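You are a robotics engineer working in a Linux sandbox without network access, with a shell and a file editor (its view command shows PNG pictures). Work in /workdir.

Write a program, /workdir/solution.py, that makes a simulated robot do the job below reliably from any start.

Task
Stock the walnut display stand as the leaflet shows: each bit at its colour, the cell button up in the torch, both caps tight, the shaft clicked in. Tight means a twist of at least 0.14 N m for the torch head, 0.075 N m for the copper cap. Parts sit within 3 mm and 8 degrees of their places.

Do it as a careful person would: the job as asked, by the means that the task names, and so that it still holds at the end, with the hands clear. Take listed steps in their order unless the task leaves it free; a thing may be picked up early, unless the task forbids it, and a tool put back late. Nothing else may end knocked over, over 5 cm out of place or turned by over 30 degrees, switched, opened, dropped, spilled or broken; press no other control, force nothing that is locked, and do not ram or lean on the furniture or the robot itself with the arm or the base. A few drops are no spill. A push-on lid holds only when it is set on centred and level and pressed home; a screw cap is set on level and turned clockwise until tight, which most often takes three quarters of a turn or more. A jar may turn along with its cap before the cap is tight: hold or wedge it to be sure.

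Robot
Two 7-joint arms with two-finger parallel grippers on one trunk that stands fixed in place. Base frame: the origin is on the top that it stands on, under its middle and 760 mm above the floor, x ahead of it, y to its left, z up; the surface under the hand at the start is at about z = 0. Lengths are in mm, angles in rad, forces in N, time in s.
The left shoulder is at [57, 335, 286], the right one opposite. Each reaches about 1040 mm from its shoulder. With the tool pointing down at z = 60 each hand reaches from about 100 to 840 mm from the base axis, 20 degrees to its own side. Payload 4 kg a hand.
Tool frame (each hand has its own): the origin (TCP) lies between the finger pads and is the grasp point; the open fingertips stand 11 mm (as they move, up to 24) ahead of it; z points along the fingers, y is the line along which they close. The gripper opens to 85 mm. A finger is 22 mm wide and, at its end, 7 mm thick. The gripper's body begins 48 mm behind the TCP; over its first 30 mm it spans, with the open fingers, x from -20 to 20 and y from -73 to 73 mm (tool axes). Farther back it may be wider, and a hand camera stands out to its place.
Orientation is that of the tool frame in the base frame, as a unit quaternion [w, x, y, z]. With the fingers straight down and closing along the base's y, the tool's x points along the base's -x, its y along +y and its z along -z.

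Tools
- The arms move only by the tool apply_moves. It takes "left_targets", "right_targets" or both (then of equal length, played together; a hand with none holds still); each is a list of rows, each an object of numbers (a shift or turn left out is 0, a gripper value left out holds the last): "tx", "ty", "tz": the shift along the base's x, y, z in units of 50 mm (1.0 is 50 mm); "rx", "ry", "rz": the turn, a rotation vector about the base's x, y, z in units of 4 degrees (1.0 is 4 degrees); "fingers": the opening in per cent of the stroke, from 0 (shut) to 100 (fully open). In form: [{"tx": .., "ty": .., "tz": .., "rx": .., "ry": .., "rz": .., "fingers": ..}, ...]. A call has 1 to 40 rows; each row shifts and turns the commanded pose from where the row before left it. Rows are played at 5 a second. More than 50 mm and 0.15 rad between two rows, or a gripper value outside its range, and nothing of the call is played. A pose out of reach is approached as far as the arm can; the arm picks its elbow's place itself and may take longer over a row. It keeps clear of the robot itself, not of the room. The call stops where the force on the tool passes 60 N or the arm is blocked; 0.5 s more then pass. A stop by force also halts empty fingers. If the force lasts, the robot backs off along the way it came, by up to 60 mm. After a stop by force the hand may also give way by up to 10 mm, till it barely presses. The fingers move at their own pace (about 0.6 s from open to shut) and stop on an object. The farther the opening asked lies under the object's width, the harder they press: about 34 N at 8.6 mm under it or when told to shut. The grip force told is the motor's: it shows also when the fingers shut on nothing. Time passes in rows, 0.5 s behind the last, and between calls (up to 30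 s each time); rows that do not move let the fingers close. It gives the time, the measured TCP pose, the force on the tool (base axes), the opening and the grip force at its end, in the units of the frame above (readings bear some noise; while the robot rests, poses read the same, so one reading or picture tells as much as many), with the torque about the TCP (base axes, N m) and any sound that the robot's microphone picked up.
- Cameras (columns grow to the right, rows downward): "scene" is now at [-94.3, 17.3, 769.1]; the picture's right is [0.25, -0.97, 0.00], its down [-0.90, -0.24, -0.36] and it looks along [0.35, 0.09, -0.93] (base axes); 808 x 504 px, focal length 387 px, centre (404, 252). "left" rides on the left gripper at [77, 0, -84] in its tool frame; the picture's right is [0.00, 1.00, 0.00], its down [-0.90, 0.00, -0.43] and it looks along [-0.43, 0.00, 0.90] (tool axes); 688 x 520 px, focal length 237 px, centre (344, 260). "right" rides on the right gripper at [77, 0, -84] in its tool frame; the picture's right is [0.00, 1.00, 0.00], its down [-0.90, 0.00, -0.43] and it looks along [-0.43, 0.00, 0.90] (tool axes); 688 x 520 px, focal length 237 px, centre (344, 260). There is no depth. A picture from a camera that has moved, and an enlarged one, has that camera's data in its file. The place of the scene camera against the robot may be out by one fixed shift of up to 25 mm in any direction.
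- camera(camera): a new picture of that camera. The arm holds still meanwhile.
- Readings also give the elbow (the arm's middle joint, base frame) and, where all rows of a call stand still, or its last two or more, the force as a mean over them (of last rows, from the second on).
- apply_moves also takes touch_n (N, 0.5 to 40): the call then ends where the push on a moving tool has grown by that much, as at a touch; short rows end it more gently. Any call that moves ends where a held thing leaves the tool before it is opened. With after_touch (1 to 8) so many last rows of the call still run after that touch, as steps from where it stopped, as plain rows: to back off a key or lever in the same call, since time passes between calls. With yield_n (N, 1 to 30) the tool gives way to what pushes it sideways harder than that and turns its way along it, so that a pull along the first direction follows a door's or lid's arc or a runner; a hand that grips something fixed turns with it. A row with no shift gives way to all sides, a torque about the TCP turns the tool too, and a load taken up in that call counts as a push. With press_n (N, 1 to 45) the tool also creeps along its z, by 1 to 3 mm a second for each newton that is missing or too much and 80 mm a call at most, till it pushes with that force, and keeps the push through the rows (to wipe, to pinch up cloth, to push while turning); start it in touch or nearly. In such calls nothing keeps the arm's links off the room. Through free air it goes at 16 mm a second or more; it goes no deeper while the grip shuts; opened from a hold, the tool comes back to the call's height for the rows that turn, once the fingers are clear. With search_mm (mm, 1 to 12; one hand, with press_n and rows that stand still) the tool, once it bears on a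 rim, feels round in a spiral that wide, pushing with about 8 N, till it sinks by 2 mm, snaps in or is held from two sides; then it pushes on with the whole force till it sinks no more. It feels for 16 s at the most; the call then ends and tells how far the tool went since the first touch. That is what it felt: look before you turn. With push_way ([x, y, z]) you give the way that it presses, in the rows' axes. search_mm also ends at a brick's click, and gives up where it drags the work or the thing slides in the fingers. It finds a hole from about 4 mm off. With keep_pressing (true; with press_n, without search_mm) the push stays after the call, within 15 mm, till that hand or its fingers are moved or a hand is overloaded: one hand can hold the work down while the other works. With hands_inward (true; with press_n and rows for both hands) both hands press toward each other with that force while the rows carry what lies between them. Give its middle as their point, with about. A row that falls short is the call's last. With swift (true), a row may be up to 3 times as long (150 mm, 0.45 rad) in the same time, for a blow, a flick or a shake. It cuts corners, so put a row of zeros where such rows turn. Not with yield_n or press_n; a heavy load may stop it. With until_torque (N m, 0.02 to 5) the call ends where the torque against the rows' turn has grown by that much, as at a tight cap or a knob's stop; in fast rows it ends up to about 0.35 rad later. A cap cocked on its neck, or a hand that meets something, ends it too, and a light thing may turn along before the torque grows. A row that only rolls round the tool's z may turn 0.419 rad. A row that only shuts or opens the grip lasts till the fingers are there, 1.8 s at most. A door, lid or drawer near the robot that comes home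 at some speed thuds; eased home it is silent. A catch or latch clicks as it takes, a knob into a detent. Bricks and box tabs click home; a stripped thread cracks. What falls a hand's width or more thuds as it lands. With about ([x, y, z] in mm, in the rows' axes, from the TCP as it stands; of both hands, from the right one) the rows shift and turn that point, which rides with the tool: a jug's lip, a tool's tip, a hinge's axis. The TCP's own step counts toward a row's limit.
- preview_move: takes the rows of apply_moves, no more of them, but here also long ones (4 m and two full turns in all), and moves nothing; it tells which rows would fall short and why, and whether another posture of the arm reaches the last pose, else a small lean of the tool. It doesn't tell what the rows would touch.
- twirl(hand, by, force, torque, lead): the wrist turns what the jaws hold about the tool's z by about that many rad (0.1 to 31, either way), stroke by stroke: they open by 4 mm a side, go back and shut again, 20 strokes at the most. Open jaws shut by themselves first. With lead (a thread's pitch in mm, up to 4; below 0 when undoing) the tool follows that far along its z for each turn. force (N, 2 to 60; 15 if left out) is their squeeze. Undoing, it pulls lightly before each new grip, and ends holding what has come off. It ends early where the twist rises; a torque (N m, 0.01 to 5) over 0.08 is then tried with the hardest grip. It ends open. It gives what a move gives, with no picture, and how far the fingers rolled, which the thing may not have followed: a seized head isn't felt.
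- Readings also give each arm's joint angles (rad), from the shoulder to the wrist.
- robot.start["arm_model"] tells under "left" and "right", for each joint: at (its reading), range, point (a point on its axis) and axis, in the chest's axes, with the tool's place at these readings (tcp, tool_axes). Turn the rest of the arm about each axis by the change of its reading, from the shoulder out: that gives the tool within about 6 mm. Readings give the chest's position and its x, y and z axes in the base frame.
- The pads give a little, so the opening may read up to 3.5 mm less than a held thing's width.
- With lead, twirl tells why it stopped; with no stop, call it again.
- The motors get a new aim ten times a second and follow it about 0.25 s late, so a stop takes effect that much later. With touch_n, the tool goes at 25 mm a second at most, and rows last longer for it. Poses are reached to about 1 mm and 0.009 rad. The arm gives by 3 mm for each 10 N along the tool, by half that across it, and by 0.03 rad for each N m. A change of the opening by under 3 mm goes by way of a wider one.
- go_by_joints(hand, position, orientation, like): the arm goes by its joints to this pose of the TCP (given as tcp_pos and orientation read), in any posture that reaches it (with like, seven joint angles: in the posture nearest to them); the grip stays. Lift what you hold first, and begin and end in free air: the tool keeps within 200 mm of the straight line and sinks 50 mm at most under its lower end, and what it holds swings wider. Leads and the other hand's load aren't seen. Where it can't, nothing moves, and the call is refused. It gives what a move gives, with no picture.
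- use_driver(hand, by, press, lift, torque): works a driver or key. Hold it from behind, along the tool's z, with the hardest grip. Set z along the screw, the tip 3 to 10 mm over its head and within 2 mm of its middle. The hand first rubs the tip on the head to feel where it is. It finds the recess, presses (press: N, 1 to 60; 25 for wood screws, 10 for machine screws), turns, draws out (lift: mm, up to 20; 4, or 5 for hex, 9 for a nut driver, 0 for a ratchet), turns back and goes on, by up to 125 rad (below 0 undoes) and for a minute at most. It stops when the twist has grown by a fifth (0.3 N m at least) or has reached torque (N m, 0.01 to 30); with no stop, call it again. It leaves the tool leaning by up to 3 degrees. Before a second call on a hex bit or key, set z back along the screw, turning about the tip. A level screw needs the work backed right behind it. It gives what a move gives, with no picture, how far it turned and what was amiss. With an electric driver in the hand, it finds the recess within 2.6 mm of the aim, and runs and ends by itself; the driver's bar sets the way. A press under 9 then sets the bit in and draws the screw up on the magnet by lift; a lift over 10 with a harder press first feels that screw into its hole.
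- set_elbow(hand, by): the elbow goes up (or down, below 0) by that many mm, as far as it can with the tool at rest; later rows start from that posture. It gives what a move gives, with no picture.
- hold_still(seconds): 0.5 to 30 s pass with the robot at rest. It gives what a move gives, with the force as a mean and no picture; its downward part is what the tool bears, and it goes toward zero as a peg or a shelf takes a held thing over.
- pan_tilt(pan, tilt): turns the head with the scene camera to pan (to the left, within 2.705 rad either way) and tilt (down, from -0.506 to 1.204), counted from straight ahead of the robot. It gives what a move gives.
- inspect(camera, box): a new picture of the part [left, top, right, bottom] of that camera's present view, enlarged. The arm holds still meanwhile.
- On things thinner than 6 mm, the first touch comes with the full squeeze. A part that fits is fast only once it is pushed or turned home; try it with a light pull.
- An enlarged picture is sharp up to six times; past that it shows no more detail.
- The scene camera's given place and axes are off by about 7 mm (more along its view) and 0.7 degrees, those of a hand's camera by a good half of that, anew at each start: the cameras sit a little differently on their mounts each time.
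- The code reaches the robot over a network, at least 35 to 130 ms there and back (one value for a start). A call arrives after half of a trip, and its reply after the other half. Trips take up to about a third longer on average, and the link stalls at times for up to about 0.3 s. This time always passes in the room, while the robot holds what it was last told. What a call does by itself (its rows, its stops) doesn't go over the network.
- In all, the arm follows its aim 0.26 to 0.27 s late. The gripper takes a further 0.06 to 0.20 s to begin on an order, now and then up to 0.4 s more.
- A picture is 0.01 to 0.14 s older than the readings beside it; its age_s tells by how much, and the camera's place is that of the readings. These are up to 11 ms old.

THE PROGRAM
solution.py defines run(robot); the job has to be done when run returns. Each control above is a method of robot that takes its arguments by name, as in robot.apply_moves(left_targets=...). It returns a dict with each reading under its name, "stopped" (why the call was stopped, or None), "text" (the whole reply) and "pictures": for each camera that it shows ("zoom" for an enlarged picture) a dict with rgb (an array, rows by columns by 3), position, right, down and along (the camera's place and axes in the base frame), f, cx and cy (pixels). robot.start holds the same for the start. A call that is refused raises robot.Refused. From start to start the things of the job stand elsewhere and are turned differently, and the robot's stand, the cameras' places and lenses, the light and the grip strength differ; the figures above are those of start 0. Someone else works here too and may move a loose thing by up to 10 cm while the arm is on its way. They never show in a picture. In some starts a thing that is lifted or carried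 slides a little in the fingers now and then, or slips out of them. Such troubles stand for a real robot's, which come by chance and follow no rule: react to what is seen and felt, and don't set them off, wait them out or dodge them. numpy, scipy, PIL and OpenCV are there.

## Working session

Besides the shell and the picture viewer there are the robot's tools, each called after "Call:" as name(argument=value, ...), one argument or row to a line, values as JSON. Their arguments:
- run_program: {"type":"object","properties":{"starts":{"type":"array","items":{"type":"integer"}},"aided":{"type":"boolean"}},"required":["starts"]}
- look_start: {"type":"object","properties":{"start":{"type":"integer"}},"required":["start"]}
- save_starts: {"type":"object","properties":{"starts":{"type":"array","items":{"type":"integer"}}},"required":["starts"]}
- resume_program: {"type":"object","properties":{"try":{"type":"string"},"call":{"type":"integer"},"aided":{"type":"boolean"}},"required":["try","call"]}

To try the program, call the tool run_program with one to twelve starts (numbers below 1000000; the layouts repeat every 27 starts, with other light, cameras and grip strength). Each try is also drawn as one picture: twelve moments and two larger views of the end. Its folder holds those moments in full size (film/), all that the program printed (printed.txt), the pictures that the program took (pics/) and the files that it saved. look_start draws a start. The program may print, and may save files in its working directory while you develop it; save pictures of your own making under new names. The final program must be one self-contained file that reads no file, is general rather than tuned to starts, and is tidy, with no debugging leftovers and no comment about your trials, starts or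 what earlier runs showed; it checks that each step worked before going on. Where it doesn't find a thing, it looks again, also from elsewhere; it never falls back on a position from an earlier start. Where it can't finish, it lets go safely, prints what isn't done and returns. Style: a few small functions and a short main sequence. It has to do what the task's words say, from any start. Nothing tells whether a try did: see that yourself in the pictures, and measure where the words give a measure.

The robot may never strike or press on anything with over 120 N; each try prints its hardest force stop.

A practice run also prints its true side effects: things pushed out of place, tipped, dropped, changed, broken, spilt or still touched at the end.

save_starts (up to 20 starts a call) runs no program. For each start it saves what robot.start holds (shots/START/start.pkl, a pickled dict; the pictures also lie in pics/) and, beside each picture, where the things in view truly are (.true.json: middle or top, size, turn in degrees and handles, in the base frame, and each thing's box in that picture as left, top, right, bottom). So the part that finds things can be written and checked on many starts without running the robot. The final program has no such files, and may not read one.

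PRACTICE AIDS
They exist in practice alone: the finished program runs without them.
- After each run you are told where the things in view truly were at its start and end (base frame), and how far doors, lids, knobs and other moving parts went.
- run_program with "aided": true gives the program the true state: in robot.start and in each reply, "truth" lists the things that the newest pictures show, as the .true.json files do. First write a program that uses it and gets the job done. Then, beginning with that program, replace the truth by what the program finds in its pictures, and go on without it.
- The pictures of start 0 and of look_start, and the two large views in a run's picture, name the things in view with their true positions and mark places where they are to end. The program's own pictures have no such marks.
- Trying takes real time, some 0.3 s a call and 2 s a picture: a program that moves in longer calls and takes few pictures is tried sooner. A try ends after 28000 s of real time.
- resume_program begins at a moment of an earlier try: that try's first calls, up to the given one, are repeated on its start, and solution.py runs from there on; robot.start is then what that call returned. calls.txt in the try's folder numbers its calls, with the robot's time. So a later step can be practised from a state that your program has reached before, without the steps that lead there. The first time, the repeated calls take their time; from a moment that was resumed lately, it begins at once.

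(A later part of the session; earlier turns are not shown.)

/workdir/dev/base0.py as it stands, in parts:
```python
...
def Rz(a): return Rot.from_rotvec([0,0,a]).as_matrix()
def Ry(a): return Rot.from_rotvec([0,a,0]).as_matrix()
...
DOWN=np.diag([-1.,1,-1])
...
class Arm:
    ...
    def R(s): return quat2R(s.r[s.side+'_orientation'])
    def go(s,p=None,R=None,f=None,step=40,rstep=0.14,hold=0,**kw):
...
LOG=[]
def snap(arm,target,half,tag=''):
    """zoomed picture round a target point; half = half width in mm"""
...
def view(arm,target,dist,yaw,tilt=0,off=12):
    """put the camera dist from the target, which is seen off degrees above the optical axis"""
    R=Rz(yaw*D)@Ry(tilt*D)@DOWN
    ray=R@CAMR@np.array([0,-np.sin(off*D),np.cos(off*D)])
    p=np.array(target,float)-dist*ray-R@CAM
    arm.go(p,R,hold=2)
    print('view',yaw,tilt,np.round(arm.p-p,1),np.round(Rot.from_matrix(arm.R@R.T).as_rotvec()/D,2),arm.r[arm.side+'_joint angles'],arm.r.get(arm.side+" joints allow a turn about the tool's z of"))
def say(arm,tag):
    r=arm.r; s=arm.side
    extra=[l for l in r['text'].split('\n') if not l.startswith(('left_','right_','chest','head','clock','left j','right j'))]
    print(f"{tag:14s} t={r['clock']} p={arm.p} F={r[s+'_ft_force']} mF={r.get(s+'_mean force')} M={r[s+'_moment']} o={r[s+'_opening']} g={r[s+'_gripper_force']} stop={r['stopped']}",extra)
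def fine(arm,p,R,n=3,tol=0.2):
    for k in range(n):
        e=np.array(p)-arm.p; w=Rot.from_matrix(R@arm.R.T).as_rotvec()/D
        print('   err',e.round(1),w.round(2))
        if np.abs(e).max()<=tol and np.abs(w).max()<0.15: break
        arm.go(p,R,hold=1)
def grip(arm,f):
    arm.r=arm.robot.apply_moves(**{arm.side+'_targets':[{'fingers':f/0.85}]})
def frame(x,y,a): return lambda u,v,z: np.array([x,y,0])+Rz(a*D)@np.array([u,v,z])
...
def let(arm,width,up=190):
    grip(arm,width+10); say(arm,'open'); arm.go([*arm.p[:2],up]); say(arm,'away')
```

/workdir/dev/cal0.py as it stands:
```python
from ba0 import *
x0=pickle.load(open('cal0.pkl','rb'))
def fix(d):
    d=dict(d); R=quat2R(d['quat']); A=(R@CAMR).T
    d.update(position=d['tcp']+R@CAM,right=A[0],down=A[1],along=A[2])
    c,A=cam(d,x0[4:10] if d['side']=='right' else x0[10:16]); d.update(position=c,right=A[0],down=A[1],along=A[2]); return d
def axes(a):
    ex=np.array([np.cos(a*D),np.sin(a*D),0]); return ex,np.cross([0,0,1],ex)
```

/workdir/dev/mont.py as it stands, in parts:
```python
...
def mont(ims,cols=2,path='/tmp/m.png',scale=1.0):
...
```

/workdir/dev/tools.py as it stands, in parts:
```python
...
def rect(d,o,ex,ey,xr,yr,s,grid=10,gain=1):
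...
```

```bash
cd /workdir
cat >> dev/base0.py <<'E'
def W(yaw,t=0): return Rz(yaw*D)@Ry(t*D)@DOWN
def pick(arm,p,Rr,width,up=190):
    arm.go([*arm.p[:2],max(up,arm.p[2])])
    arm.go([p[0],p[1],up],Rr,f=width+14)
    arm.go([p[0],p[1],p[2]+25],Rr); arm.go(p,Rr,step=12,hold=1); fine(arm,p,Rr,1); say(arm,'at part')
    grip(arm,0); say(arm,'gripped'); off=arm.p-p; R0=arm.R
    arm.go(p+[0,0,22],Rr,step=6)
    arm.go([p[0],p[1],up],Rr,hold=3); say(arm,'up'); return R0.T@off
def still(arm,n=3,tag='press',**kw):
    arm.r=arm.robot.apply_moves(**{arm.side+'_targets':[{'tx':0}]*n},**kw); say(arm,tag)
def insert(arm,p,Rr,off,force=10,search=3,up=190):
    p=p+Rr@off
    arm.go([p[0],p[1],up],Rr); q=p+[0,0,4]; arm.go(q+[0,0,8],Rr,step=25); arm.go(q,Rr,hold=1); print('target',p.round(1)); say(arm,'above')
    still(arm,3,'search',press_n=force,search_mm=search,push_way=[0,0,-1]); print('   sank',(p-arm.p).round(1))
def side(arm,T,yaw,t=-40,dist=250,half=100,tag='side'):
    view(arm,T,dist,yaw,t,12); return snap(arm,T,half,tag)
E
cat dev/base0.py > solution.py; cat >> solution.py <<'E'
def run(robot):
  try:
    L=Arm(robot,'left'); R=Arm(robot,'right')
    S=frame(248.05,16.9,-92.95); B=frame(273,-205,-90); G=frame(259.8,255.4,-80.1); sy=-2.95
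    R.go([330,-430,380])
    L.go([330,200,340],W(60)); side(L,G(0,10,45),90,-30,290,95); L.go([330,200,340],W(60)); L.go([330,430,380],W(0))
    R.go([330,-200,340],W(-60)); side(R,B(0,0,55),-90,-30,320,110); R.go([330,-150,300],W(-30))
    o=pick(R,B(-50,56,76),W(-30),28); insert(R,S(-102,28,32+71),W(sy-30),o); let(R,24)
    R.go([330,-200,220],W(0))
    p=np.array([247,-290,46.]); o=pick(R,p,W(-11,20),20); R.go([300,-100,190]); insert(R,S(0,28,32+46),W(sy-30,20),o); let(R,17)
    R.go([330,-430,380],W(0))
    o=pick(L,G(-32,60,66),W(39.9),24); insert(L,S(-50,28,32+61),W(sy+30),o); let(L,21)
    L.go([330,430,380],W(0))
    p=np.array([477,-236,72.]); R.go([350,-236,220]); o=pick(R,p,W(0),18); R.go([350,-150,190]); insert(R,S(-102,28,81+72),W(-90),o); let(R,18)
    side(R,S(-50,28,60),-10,-30,260,100); R.go([300,-100,250],W(0))
    o=pick(R,B(2,-4,45),W(0),20); insert(R,S(0,28,61+26),W(0),o,force=5,search=2)
    snap(R,R.p-[0,0,20],50,'cap')
    for k in range(2):
        R.r=robot.twirl(hand='right',by=12,force=15,torque=0.1,lead=1.5); say(R,'twirl')
    R.go([*R.p[:2],190]); print(R.R.round(2)); R.go([300,-100,200],W(0))
    o=pick(R,B(-46,0,50),W(0),30); insert(R,S(-102,28,81+31),W(0),o,force=5,search=2)
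    snap(R,R.p-[0,0,20],50,'head')
    for k in range(2):
        R.r=robot.twirl(hand='right',by=12,force=20,torque=0.18,lead=1.5); say(R,'twirl')
    R.go([*R.p[:2],200]); R.go([330,-430,380],W(0))
    o=pick(L,G(30,60,70),W(39.9),12); snap(L,L.p-[0,0,30],50,'shaft'); insert(L,S(-50,28,87+65),W(sy+30),o,force=20,search=2,up=200)
    L.go(L.p+[0,0,4],step=1,touch_n=4); say(L,'pull')
    let(L,11,220)
    side(L,S(-50,28,70),10,-30,280,110)
  finally:
    pickle.dump(LOG,open('log.pkl','wb'))
E
```

```text
(no output)
```

Call:
run_program(
  starts=[0],
)

```text
start 0: the program ran to its end; ended at 377 s after 127 calls; force stops 0; side effects: gs head is still touched; picture: runs/008_start0/film.png
truly, at the start (base frame, mm): walnut display stand middle [248.0, 17.0, 16.0], turned -93.0 degrees; torch barrel middle [329.0, -155.0, 41.0], turned -90.0 degrees; driver handle middle [313.0, 297.0, 44.0], turned -80.0 degrees; copper capsule middle [247.0, -290.0, 26.0], turned 109.0 degrees; pocket pen middle [315.0, -227.0, 65.0], turned -90.0 degrees; mini pry bar middle [335.0, -255.0, 55.0], turned -90.0 degrees; purple cell middle [477.0, -236.0, 33.0], turned 121.0 degrees; bit rail middle [198.0, 244.0, 27.0], turned -80.0 degrees; long red bit middle [238.0, 251.0, 30.0], turned -80.0 degrees; long orange bit middle [283.0, 217.0, 30.0], turned -80.0 degrees; long yellow bit middle [268.0, 299.0, 30.0], turned -80.0 degrees; long green bit middle [231.0, 293.0, 30.0], turned -80.0 degrees; long blue bit middle [275.0, 258.0, 30.0], turned -80.0 degrees; long white bit middle [245.0, 210.0, 30.0], turned -80.0 degrees; brass compass middle [217.0, -171.0, 28.0], turned -90.0 degrees; brass token middle [215.0, -242.0, 23.0], turned -90.0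 degrees
truly, at the end (base frame, mm): walnut display stand middle [248.0, 17.0, 16.0], turned -93.0 degrees; torch barrel middle [282.0, 117.0, 46.0], turned -93.0 degrees; driver handle middle [279.0, 65.0, 49.0], turned -95.0 degrees; copper capsule middle [276.0, 15.0, 36.0], turned 80.0 degrees; pocket pen middle [315.0, -227.0, 65.0], turned -90.0 degrees; mini pry bar middle [335.0, -255.0, 55.0], turned -90.0 degrees; purple cell middle [282.0, 117.0, 48.0], turned 39.0 degrees; bit rail middle [198.0, 244.0, 27.0], turned -80.0 degrees; long red bit middle [238.0, 251.0, 30.0], turned -80.0 degrees; long orange bit middle [283.0, 217.0, 30.0], turned -80.0 degrees; long yellow bit middle [268.0, 299.0, 30.0], turned -80.0 degrees; long green bit middle [231.0, 293.0, 30.0], turned -80.0 degrees; long blue bit middle [275.0, 258.0, 30.0], turned -80.0 degrees; long white bit middle [245.0, 210.0, 30.0], turned -80.0 degrees; brass compass middle [217.0, -171.0, 28.0], turned -90.0 degrees; brass token middle [215.0, -242.0, 23.0], turned -90.0 degrees
p=None ["right hand out of reach, approached as far as the arm can: row 1 (row 1: the arm would meet the robot's body; short by 26.0 mm and 0.0 rad)"]
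search         t=343.0 p=[280.5  64.9 161.4] F=[-0.3, 0.2, -0.5] mF=[0.01, 0.02, -0.25] M=[0.0, -0.02, 0.0] o=30.0 g=33.2 stop=None ["right hand out of reach, approached as far as the arm can: row 2, 3 (row 2: the arm would meet the robot's body; short by 0.0 mm and 0.0 rad)"]
   sank [  0.3  53.5 -49.9]
twirl          t=345.4 p=[280.5  64.9 161.4] F=[-0.9, -0.3, -0.7] mF=[0.24, 0.05, -0.46] M=[0.01, 0.02, -0.02] o=30.0 g=33.2 stop=the wrist has no room to roll ['fingers rolled: 0.0', 'strokes: 0', 'stopped: the wrist has no room to roll']
twirl          t=347.6 p=[280.5  64.9 161.4] F=[-0.1, 1.0, -0.5] mF=[-0.09, 0.02, -0.4] M=[-0.01, 0.0, -0.01] o=30.0 g=33.0 stop=the wrist has no room to roll ['fingers rolled: 0.0', 'strokes: 0', 'stopped: the wrist has no room to roll']
   err [0.8 1.4 0.1] [ 0.15 -0.07  0.28]
at part        t=358.6 p=[324.2 235.9  70.3] F=[-0.6, -0.4, -0.8] mF=None M=[-0.03, 0.01, 0.0] o=26.2 g=0.1 stop=None []
gripped        t=359.9 p=[324.3 235.9  70.2] F=[0.1, 0.0, -0.2] mF=[-0.01, -0.12, 0.18] M=[0.02, -0.01, -0.04] o=12.0 g=33.9 stop=None []
up             t=363.2 p=[323.5 236.  191.3] F=[0.5, -0.5, -0.9] mF=[-0.19, -0.19, 0.36] M=[-0.03, -0.02, -0.02] o=12.0 g=33.9 stop=None []
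target [278.8  65.1 152.2]
above          t=367.5 p=[278.7  64.1 156.2] F=[-0.7, 0.4, -0.5] mF=None M=[-0.01, 0.04, -0.03] o=12.0 g=33.9 stop=None []
search         t=370.4 p=[279.3  63.8 138.2] F=[0.1, 0.1, 0.9] mF=[-0.37, 0.24, 3.47] M=[-0.01, 0.02, -0.02] o=12.0 g=34.2 stop=stopped in row 3 (left hand): it sank and bears again, or is held from two sides; the commanded pose is now the measured one ['the left tool went since the first touch: [-0.1, -0.6, -0.8]', 'heard: snap', 'stopped in row 3 (left hand): it sank and bears again, or is held from two sides; the commanded pose is now the measured one']
   sank [-0.5  1.3 14. ]
pull           t=371.9 p=[280.   64.5 142.5] F=[0.2, 0.1, -0.6] mF=None M=[0.0, 0.0, -0.01] o=12.0 g=33.9 stop=None []
open           t=373.2 p=[280.   64.5 142.5] F=[-0.9, 0.2, 0.3] mF=[0.01, -0.07, -0.37] M=[0.03, -0.01, -0.01] o=20.7 g=0.0 stop=None []
away           t=374.5 p=[281.3  62.3 223.4] F=[-0.5, 0.4, 1.1] mF=None M=[0.02, 0.0, 0.02] o=20.7 g=0.1 stop=None []
view 10 -30 [-1.9  1.4 -2.9] [-0.04  0.11 -0.15] [2.019, 0.147, 0.445, 2.119, 0.524, 1.054, 1.093] [1.92, -5.585]
```

```bash
cd /workdir; cat runs/008*/printed.txt | grep -v -E '^(up|away|open|   err)' | sed 's/ mF=None//; s/stop=None//' | cut -c1-420
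```

```text
view 90 -30 [0.6 0.2 1.4] [ 0.33 -0.25 -0.32] [0.52, 0.403, -0.63, 1.895, 0.44, 1.447, 0.23] [3.665, -3.665]
view -90 -30 [-2.3 -0.4 -0.6] [ 0.08 -0.15  0.38] [-1.518, -0.55, -2.227, 1.642, -0.033, 1.497, 0.878] [1.745, -2.443]
at part        t=27.6 p=[ 328.8 -155.3   75.7] F=[-0.2, 0.2, 0.6] M=[0.0, 0.03, -0.02] o=42.3 g=0.0  []
gripped        t=29.2 p=[ 328.8 -155.4   75.7] F=[0.1, -0.9, 0.2] mF=[-0.16, -0.17, 0.31] M=[0.0, -0.02, -0.02] o=23.8 g=33.8  []
target [281.  116.9 102.7]
above          t=37.5 p=[280.3 117.1 106.3] F=[0.7, 0.3, -0.1] M=[0.01, 0.01, 0.05] o=23.8 g=33.9  []
search         t=56.1 p=[280.6 115.8  80.8] F=[2.3, 4.3, 6.7] mF=[-0.22, 0.11, 6.82] M=[0.14, -0.15, 0.05] o=23.8 g=33.5  ['the right tool went since the first touch: [-0.5, -1.0, 0.0]']
   sank [ 0.4  1.1 21.9]
at part        t=68.3 p=[ 247.2 -289.3   47.4] F=[0.1, 0.6, 0.1] M=[0.02, -0.02, -0.01] o=34.4 g=0.1  []
gripped        t=69.7 p=[ 247.3 -289.3   47.5] F=[0.0, 0.0, -0.5] mF=[0.54, -0.06, 0.29] M=[-0.01, -0.02, 0.02] o=16.4 g=34.0  []
target [276.5  16.   79.5]
above          t=80.3 p=[277.4  15.5  83.4] F=[-0.4, -0.7, 0.0] M=[-0.01, -0.02, -0.01] o=16.4 g=33.2  []
search         t=99.4 p=[275.8  16.1  58.5] F=[2.4, -1.1, 9.3] mF=[-0.61, -0.29, 6.53] M=[0.08, -0.08, 0.07] o=16.4 g=33.6  ['the right tool went since the first touch: [-1.2, 0.6, 0.0]']
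   sank [ 0.7 -0.1 21. ]
at part        t=112.5 p=[314.2 297.7  66.1] F=[-0.3, 0.0, -0.3] M=[0.0, 0.0, -0.01] o=37.9 g=0.1  []
gripped        t=113.6 p=[314.2 297.7  66.1] F=[-0.7, 0.6, 0.7] mF=[-0.2, 0.17, 0.33] M=[0.02, 0.01, -0.01] o=20.6 g=33.4  []
target [279.5  65.7  93.1]
above          t=121.7 p=[279.2  66.1  96.9] F=[-0.2, 0.4, -1.4] M=[0.03, 0.0, 0.0] o=20.6 g=33.5  []
search         t=130.1 p=[279.6  67.2  71.3] F=[-0.3, -0.8, 0.5] mF=[-0.6, 0.76, 5.36] M=[-0.02, 0.0, 0.0] o=20.6 g=33.5 stop=stopped in row 3 (left hand): it sank and bears again, or is held from two sides; the commanded pose is now the measured one ['the left tool went since the first touch: [0.0, 2.0, 0.2]', 'stopped in row 3 (left hand): it sank and bears again, or is held from two sides; the commanded pose is no
   sank [-0.1 -1.5 21.8]
at part        t=147.3 p=[ 477.3 -235.1   73. ] F=[0.3, -0.2, 0.0] M=[-0.01, 0.0, -0.01] o=32.5 g=0.1  []
gripped        t=148.4 p=[ 477.2 -235.1   73. ] F=[0.2, 0.0, 0.5] mF=[0.03, -0.34, 0.05] M=[0.02, -0.01, -0.01] o=17.8 g=33.8  []
target [282.2 117.1 154. ]
above          t=158.2 p=[283.1 117.6 158.2] F=[0.1, 1.3, 0.1] M=[-0.05, 0.05, -0.02] o=17.8 g=33.5  []
search         t=178.5 p=[282.3 116.  105. ] F=[1.4, 0.0, 8.4] mF=[-1.43, -0.33, 6.23] M=[0.02, -0.01, 0.05] o=17.8 g=34.1  ['the right tool went since the first touch: [-0.4, -1.6, -0.1]']
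   sank [-0.1  1.1 49. ]
view -10 -30 [-1.1  1.4  1.3] [-0.06 -0.16 -0.47] [1.112, 0.552, -0.7, 1.724, 0.857, 1.346, 0.824] [4.189, -2.443]
at part        t=193.3 p=[ 268.4 -207.1   45.3] F=[-0.2, 0.2, 0.0] M=[-0.01, 0.03, 0.01] o=33.5 g=0.1  []
gripped        t=194.6 p=[ 268.3 -207.1   45.2] F=[-1.0, 0.7, 1.0] mF=[-0.12, 0.12, -0.15] M=[-0.01, -0.02, 0.01] o=19.7 g=33.1  []
target [275.3  15.4  87.2]
above          t=202.8 p=[276.1  15.1  91.7] F=[0.0, -0.1, 0.0] M=[0.0, 0.04, 0.0] o=19.7 g=33.8  []
search         t=220.2 p=[275.9  15.4  84.2] F=[-0.9, -0.2, 5.5] mF=[0.3, -0.1, 4.58] M=[0.03, 0.1, -0.02] o=19.7 g=33.2  ['the right tool went since the first touch: [-0.7, 0.0, -2.7]']
   sank [-0.6 -0.   3. ]
twirl          t=267.8 p=[276.5  15.6  82.5] F=[0.0, -0.2, 0.2] mF=[0.11, -0.01, 0.04] M=[0.01, -0.03, 0.0] o=30.7 g=0.1  ['fingers rolled: 12.008', 'strokes: 5']
twirl          t=307.5 p=[276.2  15.6  80.6] F=[-0.4, -0.1, 0.3] mF=[-0.07, -0.05, 0.05] M=[-0.02, 0.02, 0.0] o=30.2 g=0.1 stop=the twist at the wrist rose to the torque asked for ['fingers rolled: 6.789', 'strokes: 5', 'stopped: the twist at the wrist rose to the torque asked for']
[[ 0.97 -0.24 -0.01]
 [-0.24 -0.97 -0.01]
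 [-0.    0.01 -1.  ]]
at part        t=320.3 p=[ 272.4 -158.    49.3] F=[0.0, -0.2, 0.7] M=[-0.03, 0.01, 0.01] o=44.5 g=0.2  []
gripped        t=322.1 p=[ 272.5 -157.9   49.5] F=[-0.3, -0.8, 0.2] mF=[-0.08, 0.09, -0.02] M=[-0.01, 0.01, -0.04] o=30.0 g=33.2  []
target [280.8 118.4 111.5]
above          t=330.3 p=[280.5  64.5 182.4] F=[-0.1, 0.4, 0.1] M=[-0.02, -0.01, 0.02] o=30.0 g=33.7  ["right hand out of reach, approached as far as the arm can: row 1 (row 1: the arm would meet the robot's body; short by 26.0 mm and 0.0 rad)"]
search         t=343.0 p=[280.5  64.9 161.4] F=[-0.3, 0.2, -0.5] mF=[0.01, 0.02, -0.25] M=[0.0, -0.02, 0.0] o=30.0 g=33.2  ["right hand out of reach, approached as far as the arm can: row 2, 3 (row 2: the arm would meet the robot's body; short by 0.0 mm and 0.0 rad)"]
   sank [  0.3  53.5 -49.9]
twirl          t=345.4 p=[280.5  64.9 161.4] F=[-0.9, -0.3, -0.7] mF=[0.24, 0.05, -0.46] M=[0.01, 0.02, -0.02] o=30.0 g=33.2 stop=the wrist has no room to roll ['fingers rolled: 0.0', 'strokes: 0', 'stopped: the wrist has no room to roll']
twirl          t=347.6 p=[280.5  64.9 161.4] F=[-0.1, 1.0, -0.5] mF=[-0.09, 0.02, -0.4] M=[-0.01, 0.0, -0.01] o=30.0 g=33.0 stop=the wrist has no room to roll ['fingers rolled: 0.0', 'strokes: 0', 'stopped: the wrist has no room to roll']
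at part        t=358.6 p=[324.2 235.9  70.3] F=[-0.6, -0.4, -0.8] M=[-0.03, 0.01, 0.0] o=26.2 g=0.1  []
gripped        t=359.9 p=[324.3 235.9  70.2] F=[0.1, 0.0, -0.2] mF=[-0.01, -0.12, 0.18] M=[0.02, -0.01, -0.04] o=12.0 g=33.9  []
target [278.8  65.1 152.2]
above          t=367.5 p=[278.7  64.1 156.2] F=[-0.7, 0.4, -0.5] M=[-0.01, 0.04, -0.03] o=12.0 g=33.9  []
search         t=370.4 p=[279.3  63.8 138.2] F=[0.1, 0.1, 0.9] mF=[-0.37, 0.24, 3.47] M=[-0.01, 0.02, -0.02] o=12.0 g=34.2 stop=stopped in row 3 (left hand): it sank and bears again, or is held from two sides; the commanded pose is now the measured one ['the left tool went since the first touch: [-0.1, -0.6, -0.8]', 'heard: snap', 'stopped in row 3 (left hand): it sank and bears again, or is held from two sides; the 
   sank [-0.5  1.3 14. ]
pull           t=371.9 p=[280.   64.5 142.5] F=[0.2, 0.1, -0.6] M=[0.0, 0.0, -0.01] o=12.0 g=33.9  []
view 10 -30 [-1.9  1.4 -2.9] [-0.04  0.11 -0.15] [2.019, 0.147, 0.445, 2.119, 0.524, 1.054, 1.093] [1.92, -5.585]
```

```bash
cd /workdir/dev; python3 -c "
from cal0 import *
L=[fix(d) for d in pickle.load(open('../runs/008_start0/log.pkl','rb'))]
print([d['tag'] for d in L])
mont([L[i]['rgb'] for i in (0,1,2,3,5,6)],2,scale=1)
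"; cat ../runs/008*/calls.txt | tail -5
```

```text
['side', 'side', 'side', 'cap', 'head', 'shaft', 'side']
123 371.9 s apply_moves
124 373.2 s apply_moves
125 374.5 s apply_moves
126 376.5 s apply_moves
127 376.6 s inspect
```

View /tmp/m.png

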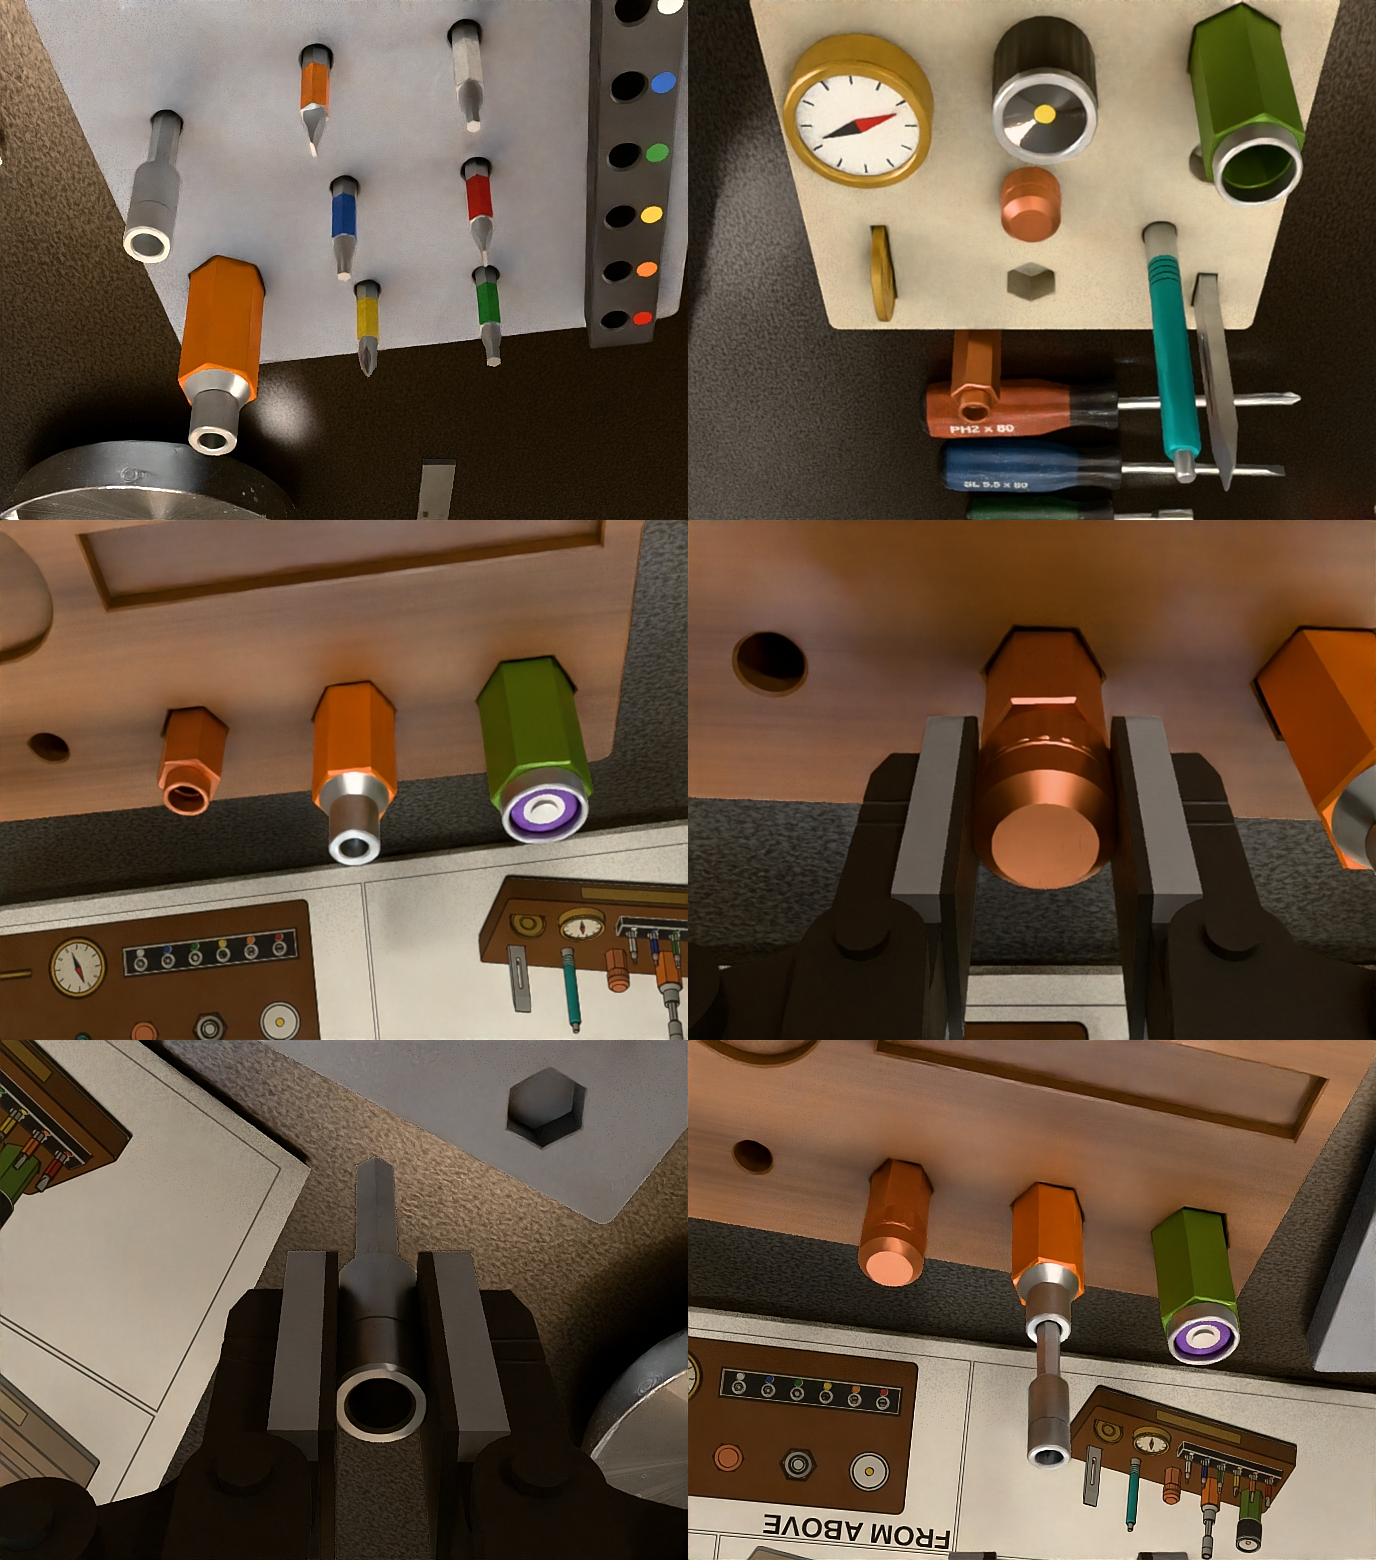

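```bash
cd /workdir/dev; python3 -c "
from cal0 import *
L=[fix(d) for d in pickle.load(open('../runs/008_start0/log.pkl','rb'))]
S=frame(248.05,16.9,-92.95); B=frame(273,-205,-90); G=frame(259.8,255.4,-80.1)
def prof(d,p,z0,z1,w=20):
    v=p-d['position']; v[2]=0; v/=np.linalg.norm(v); ex=np.cross(v,[0,0,1])
    print(np.degrees(np.arctan2(d['position'][2]-(z0+z1)/2,np.linalg.norm((p-d['position'])[:2]))).round())
    return rect(d,p,ex,np.array([0,0,1]),(-w,w),(z0,z1),5,5,1.3)
ims=[prof(L[0],G(-32,60,0),5,105),prof(L[0],G(30,60,0),5,105),prof(L[0],G(0,16,0),5,105),prof(L[0],G(42,16,0),5,105),prof(L[1],B(-50,56,0),5,105),prof(L[1],B(-46,0,0),5,105),prof(L[1],B(2,-4,0),5,105),
 prof(L[1],B(22,42,0),10,135),prof(L[2],S(0,28,0),10,135),prof(L[6],S(0,28,0),10,135),prof(L[6],S(-50,28,0),20,145),prof(L[6],S(-102,28,0),10,135),prof(L[2],S(-102,28,0),10,135),prof(L[2],S(-50,28,0),10,135)]
mont(ims,7)
"
```

```text
40.0
48.0
46.0
52.0
52.0
53.0
46.0
41.0
43.0
47.0
45.0
43.0
44.0
45.0
```

View /tmp/m.png

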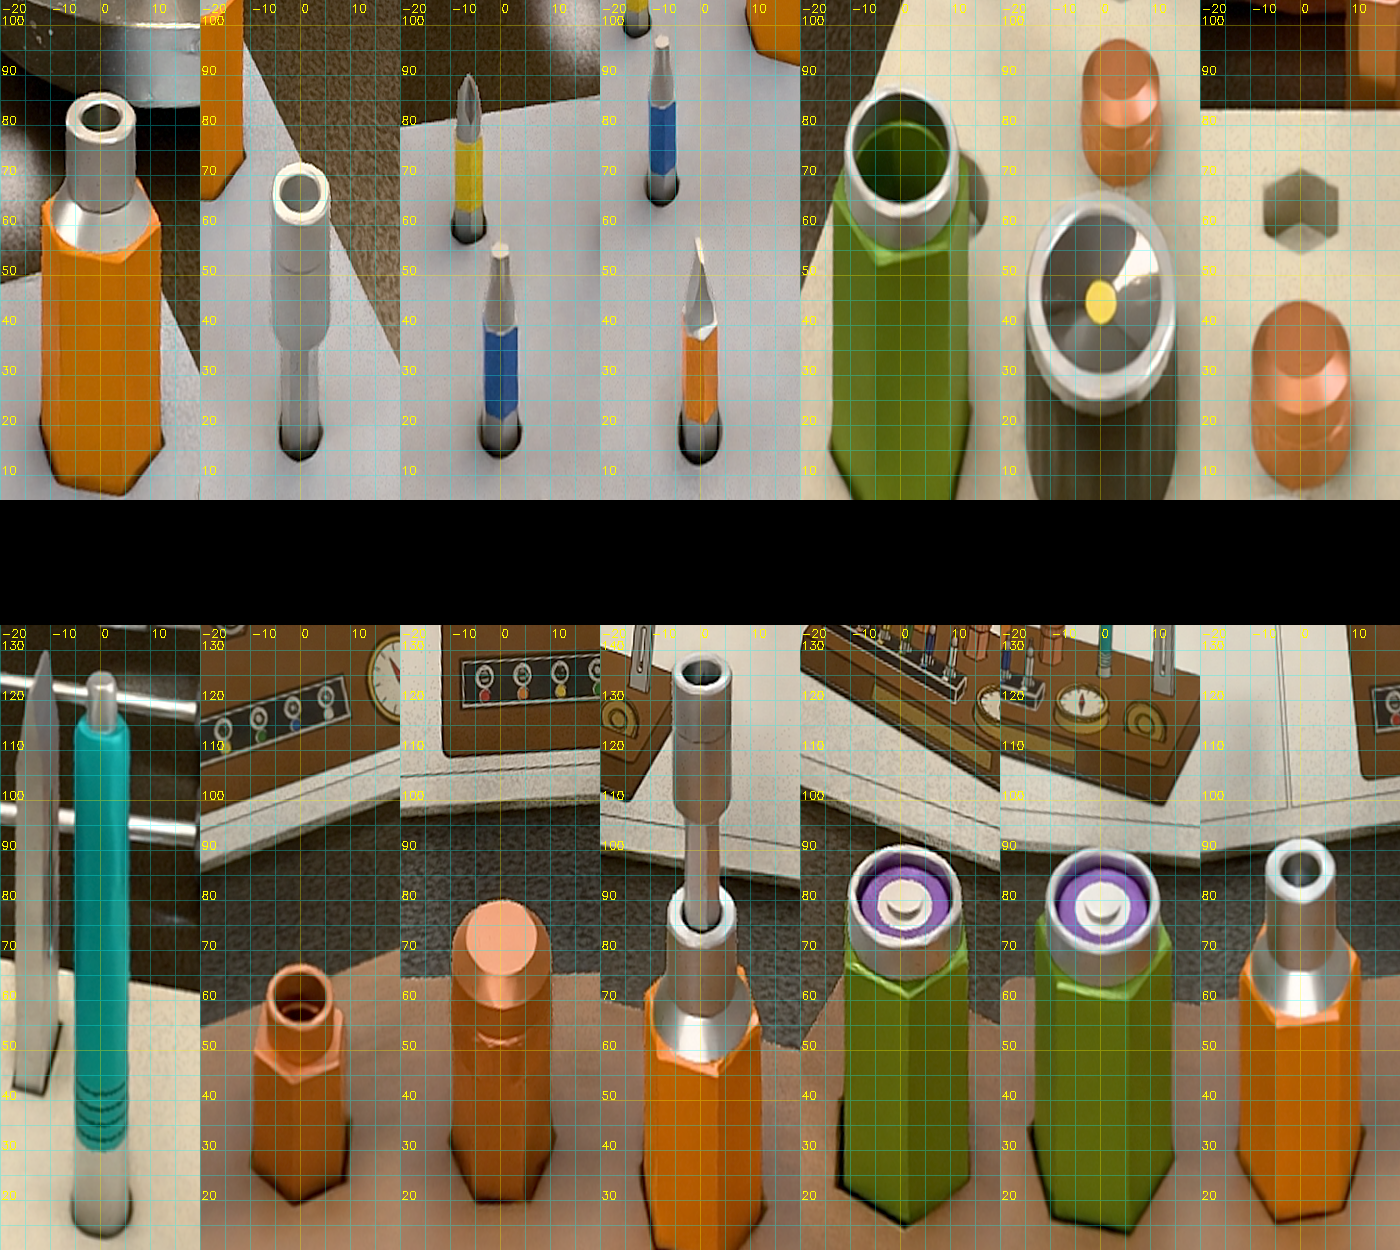

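```bash
cd /workdir
cat dev/base0.py > solution.py; cat >> solution.py <<'E'
def run(robot):
    L=Arm(robot,'left'); R=Arm(robot,'right')
    print(L.p,R.p,L.r['left_orientation'],L.r['right_orientation'],L.r['left_joint angles'],L.r['right_joint angles'])
    rows={}
    for a,y in ((L,190),(R,-190)):
        d=(np.array([340,y,390])-a.p)/6/50
        rows[a.side+'_targets']=[dict(tx=d[0],ty=d[1],tz=d[2])]*6+[{'tx':0}]
    L.r=R.r=robot.apply_moves(**rows)
    for a in (L,R):
        d=dict(robot.inspect(camera=a.side,box=[145,0,543,301])['pictures']['zoom']); d.update(side=a.side,tcp=a.p,quat=a.r[a.side+'_orientation'],opening=85); LOG.append(d)
    pickle.dump(LOG,open('log.pkl','wb'))
E
```

```text
(no output)
```

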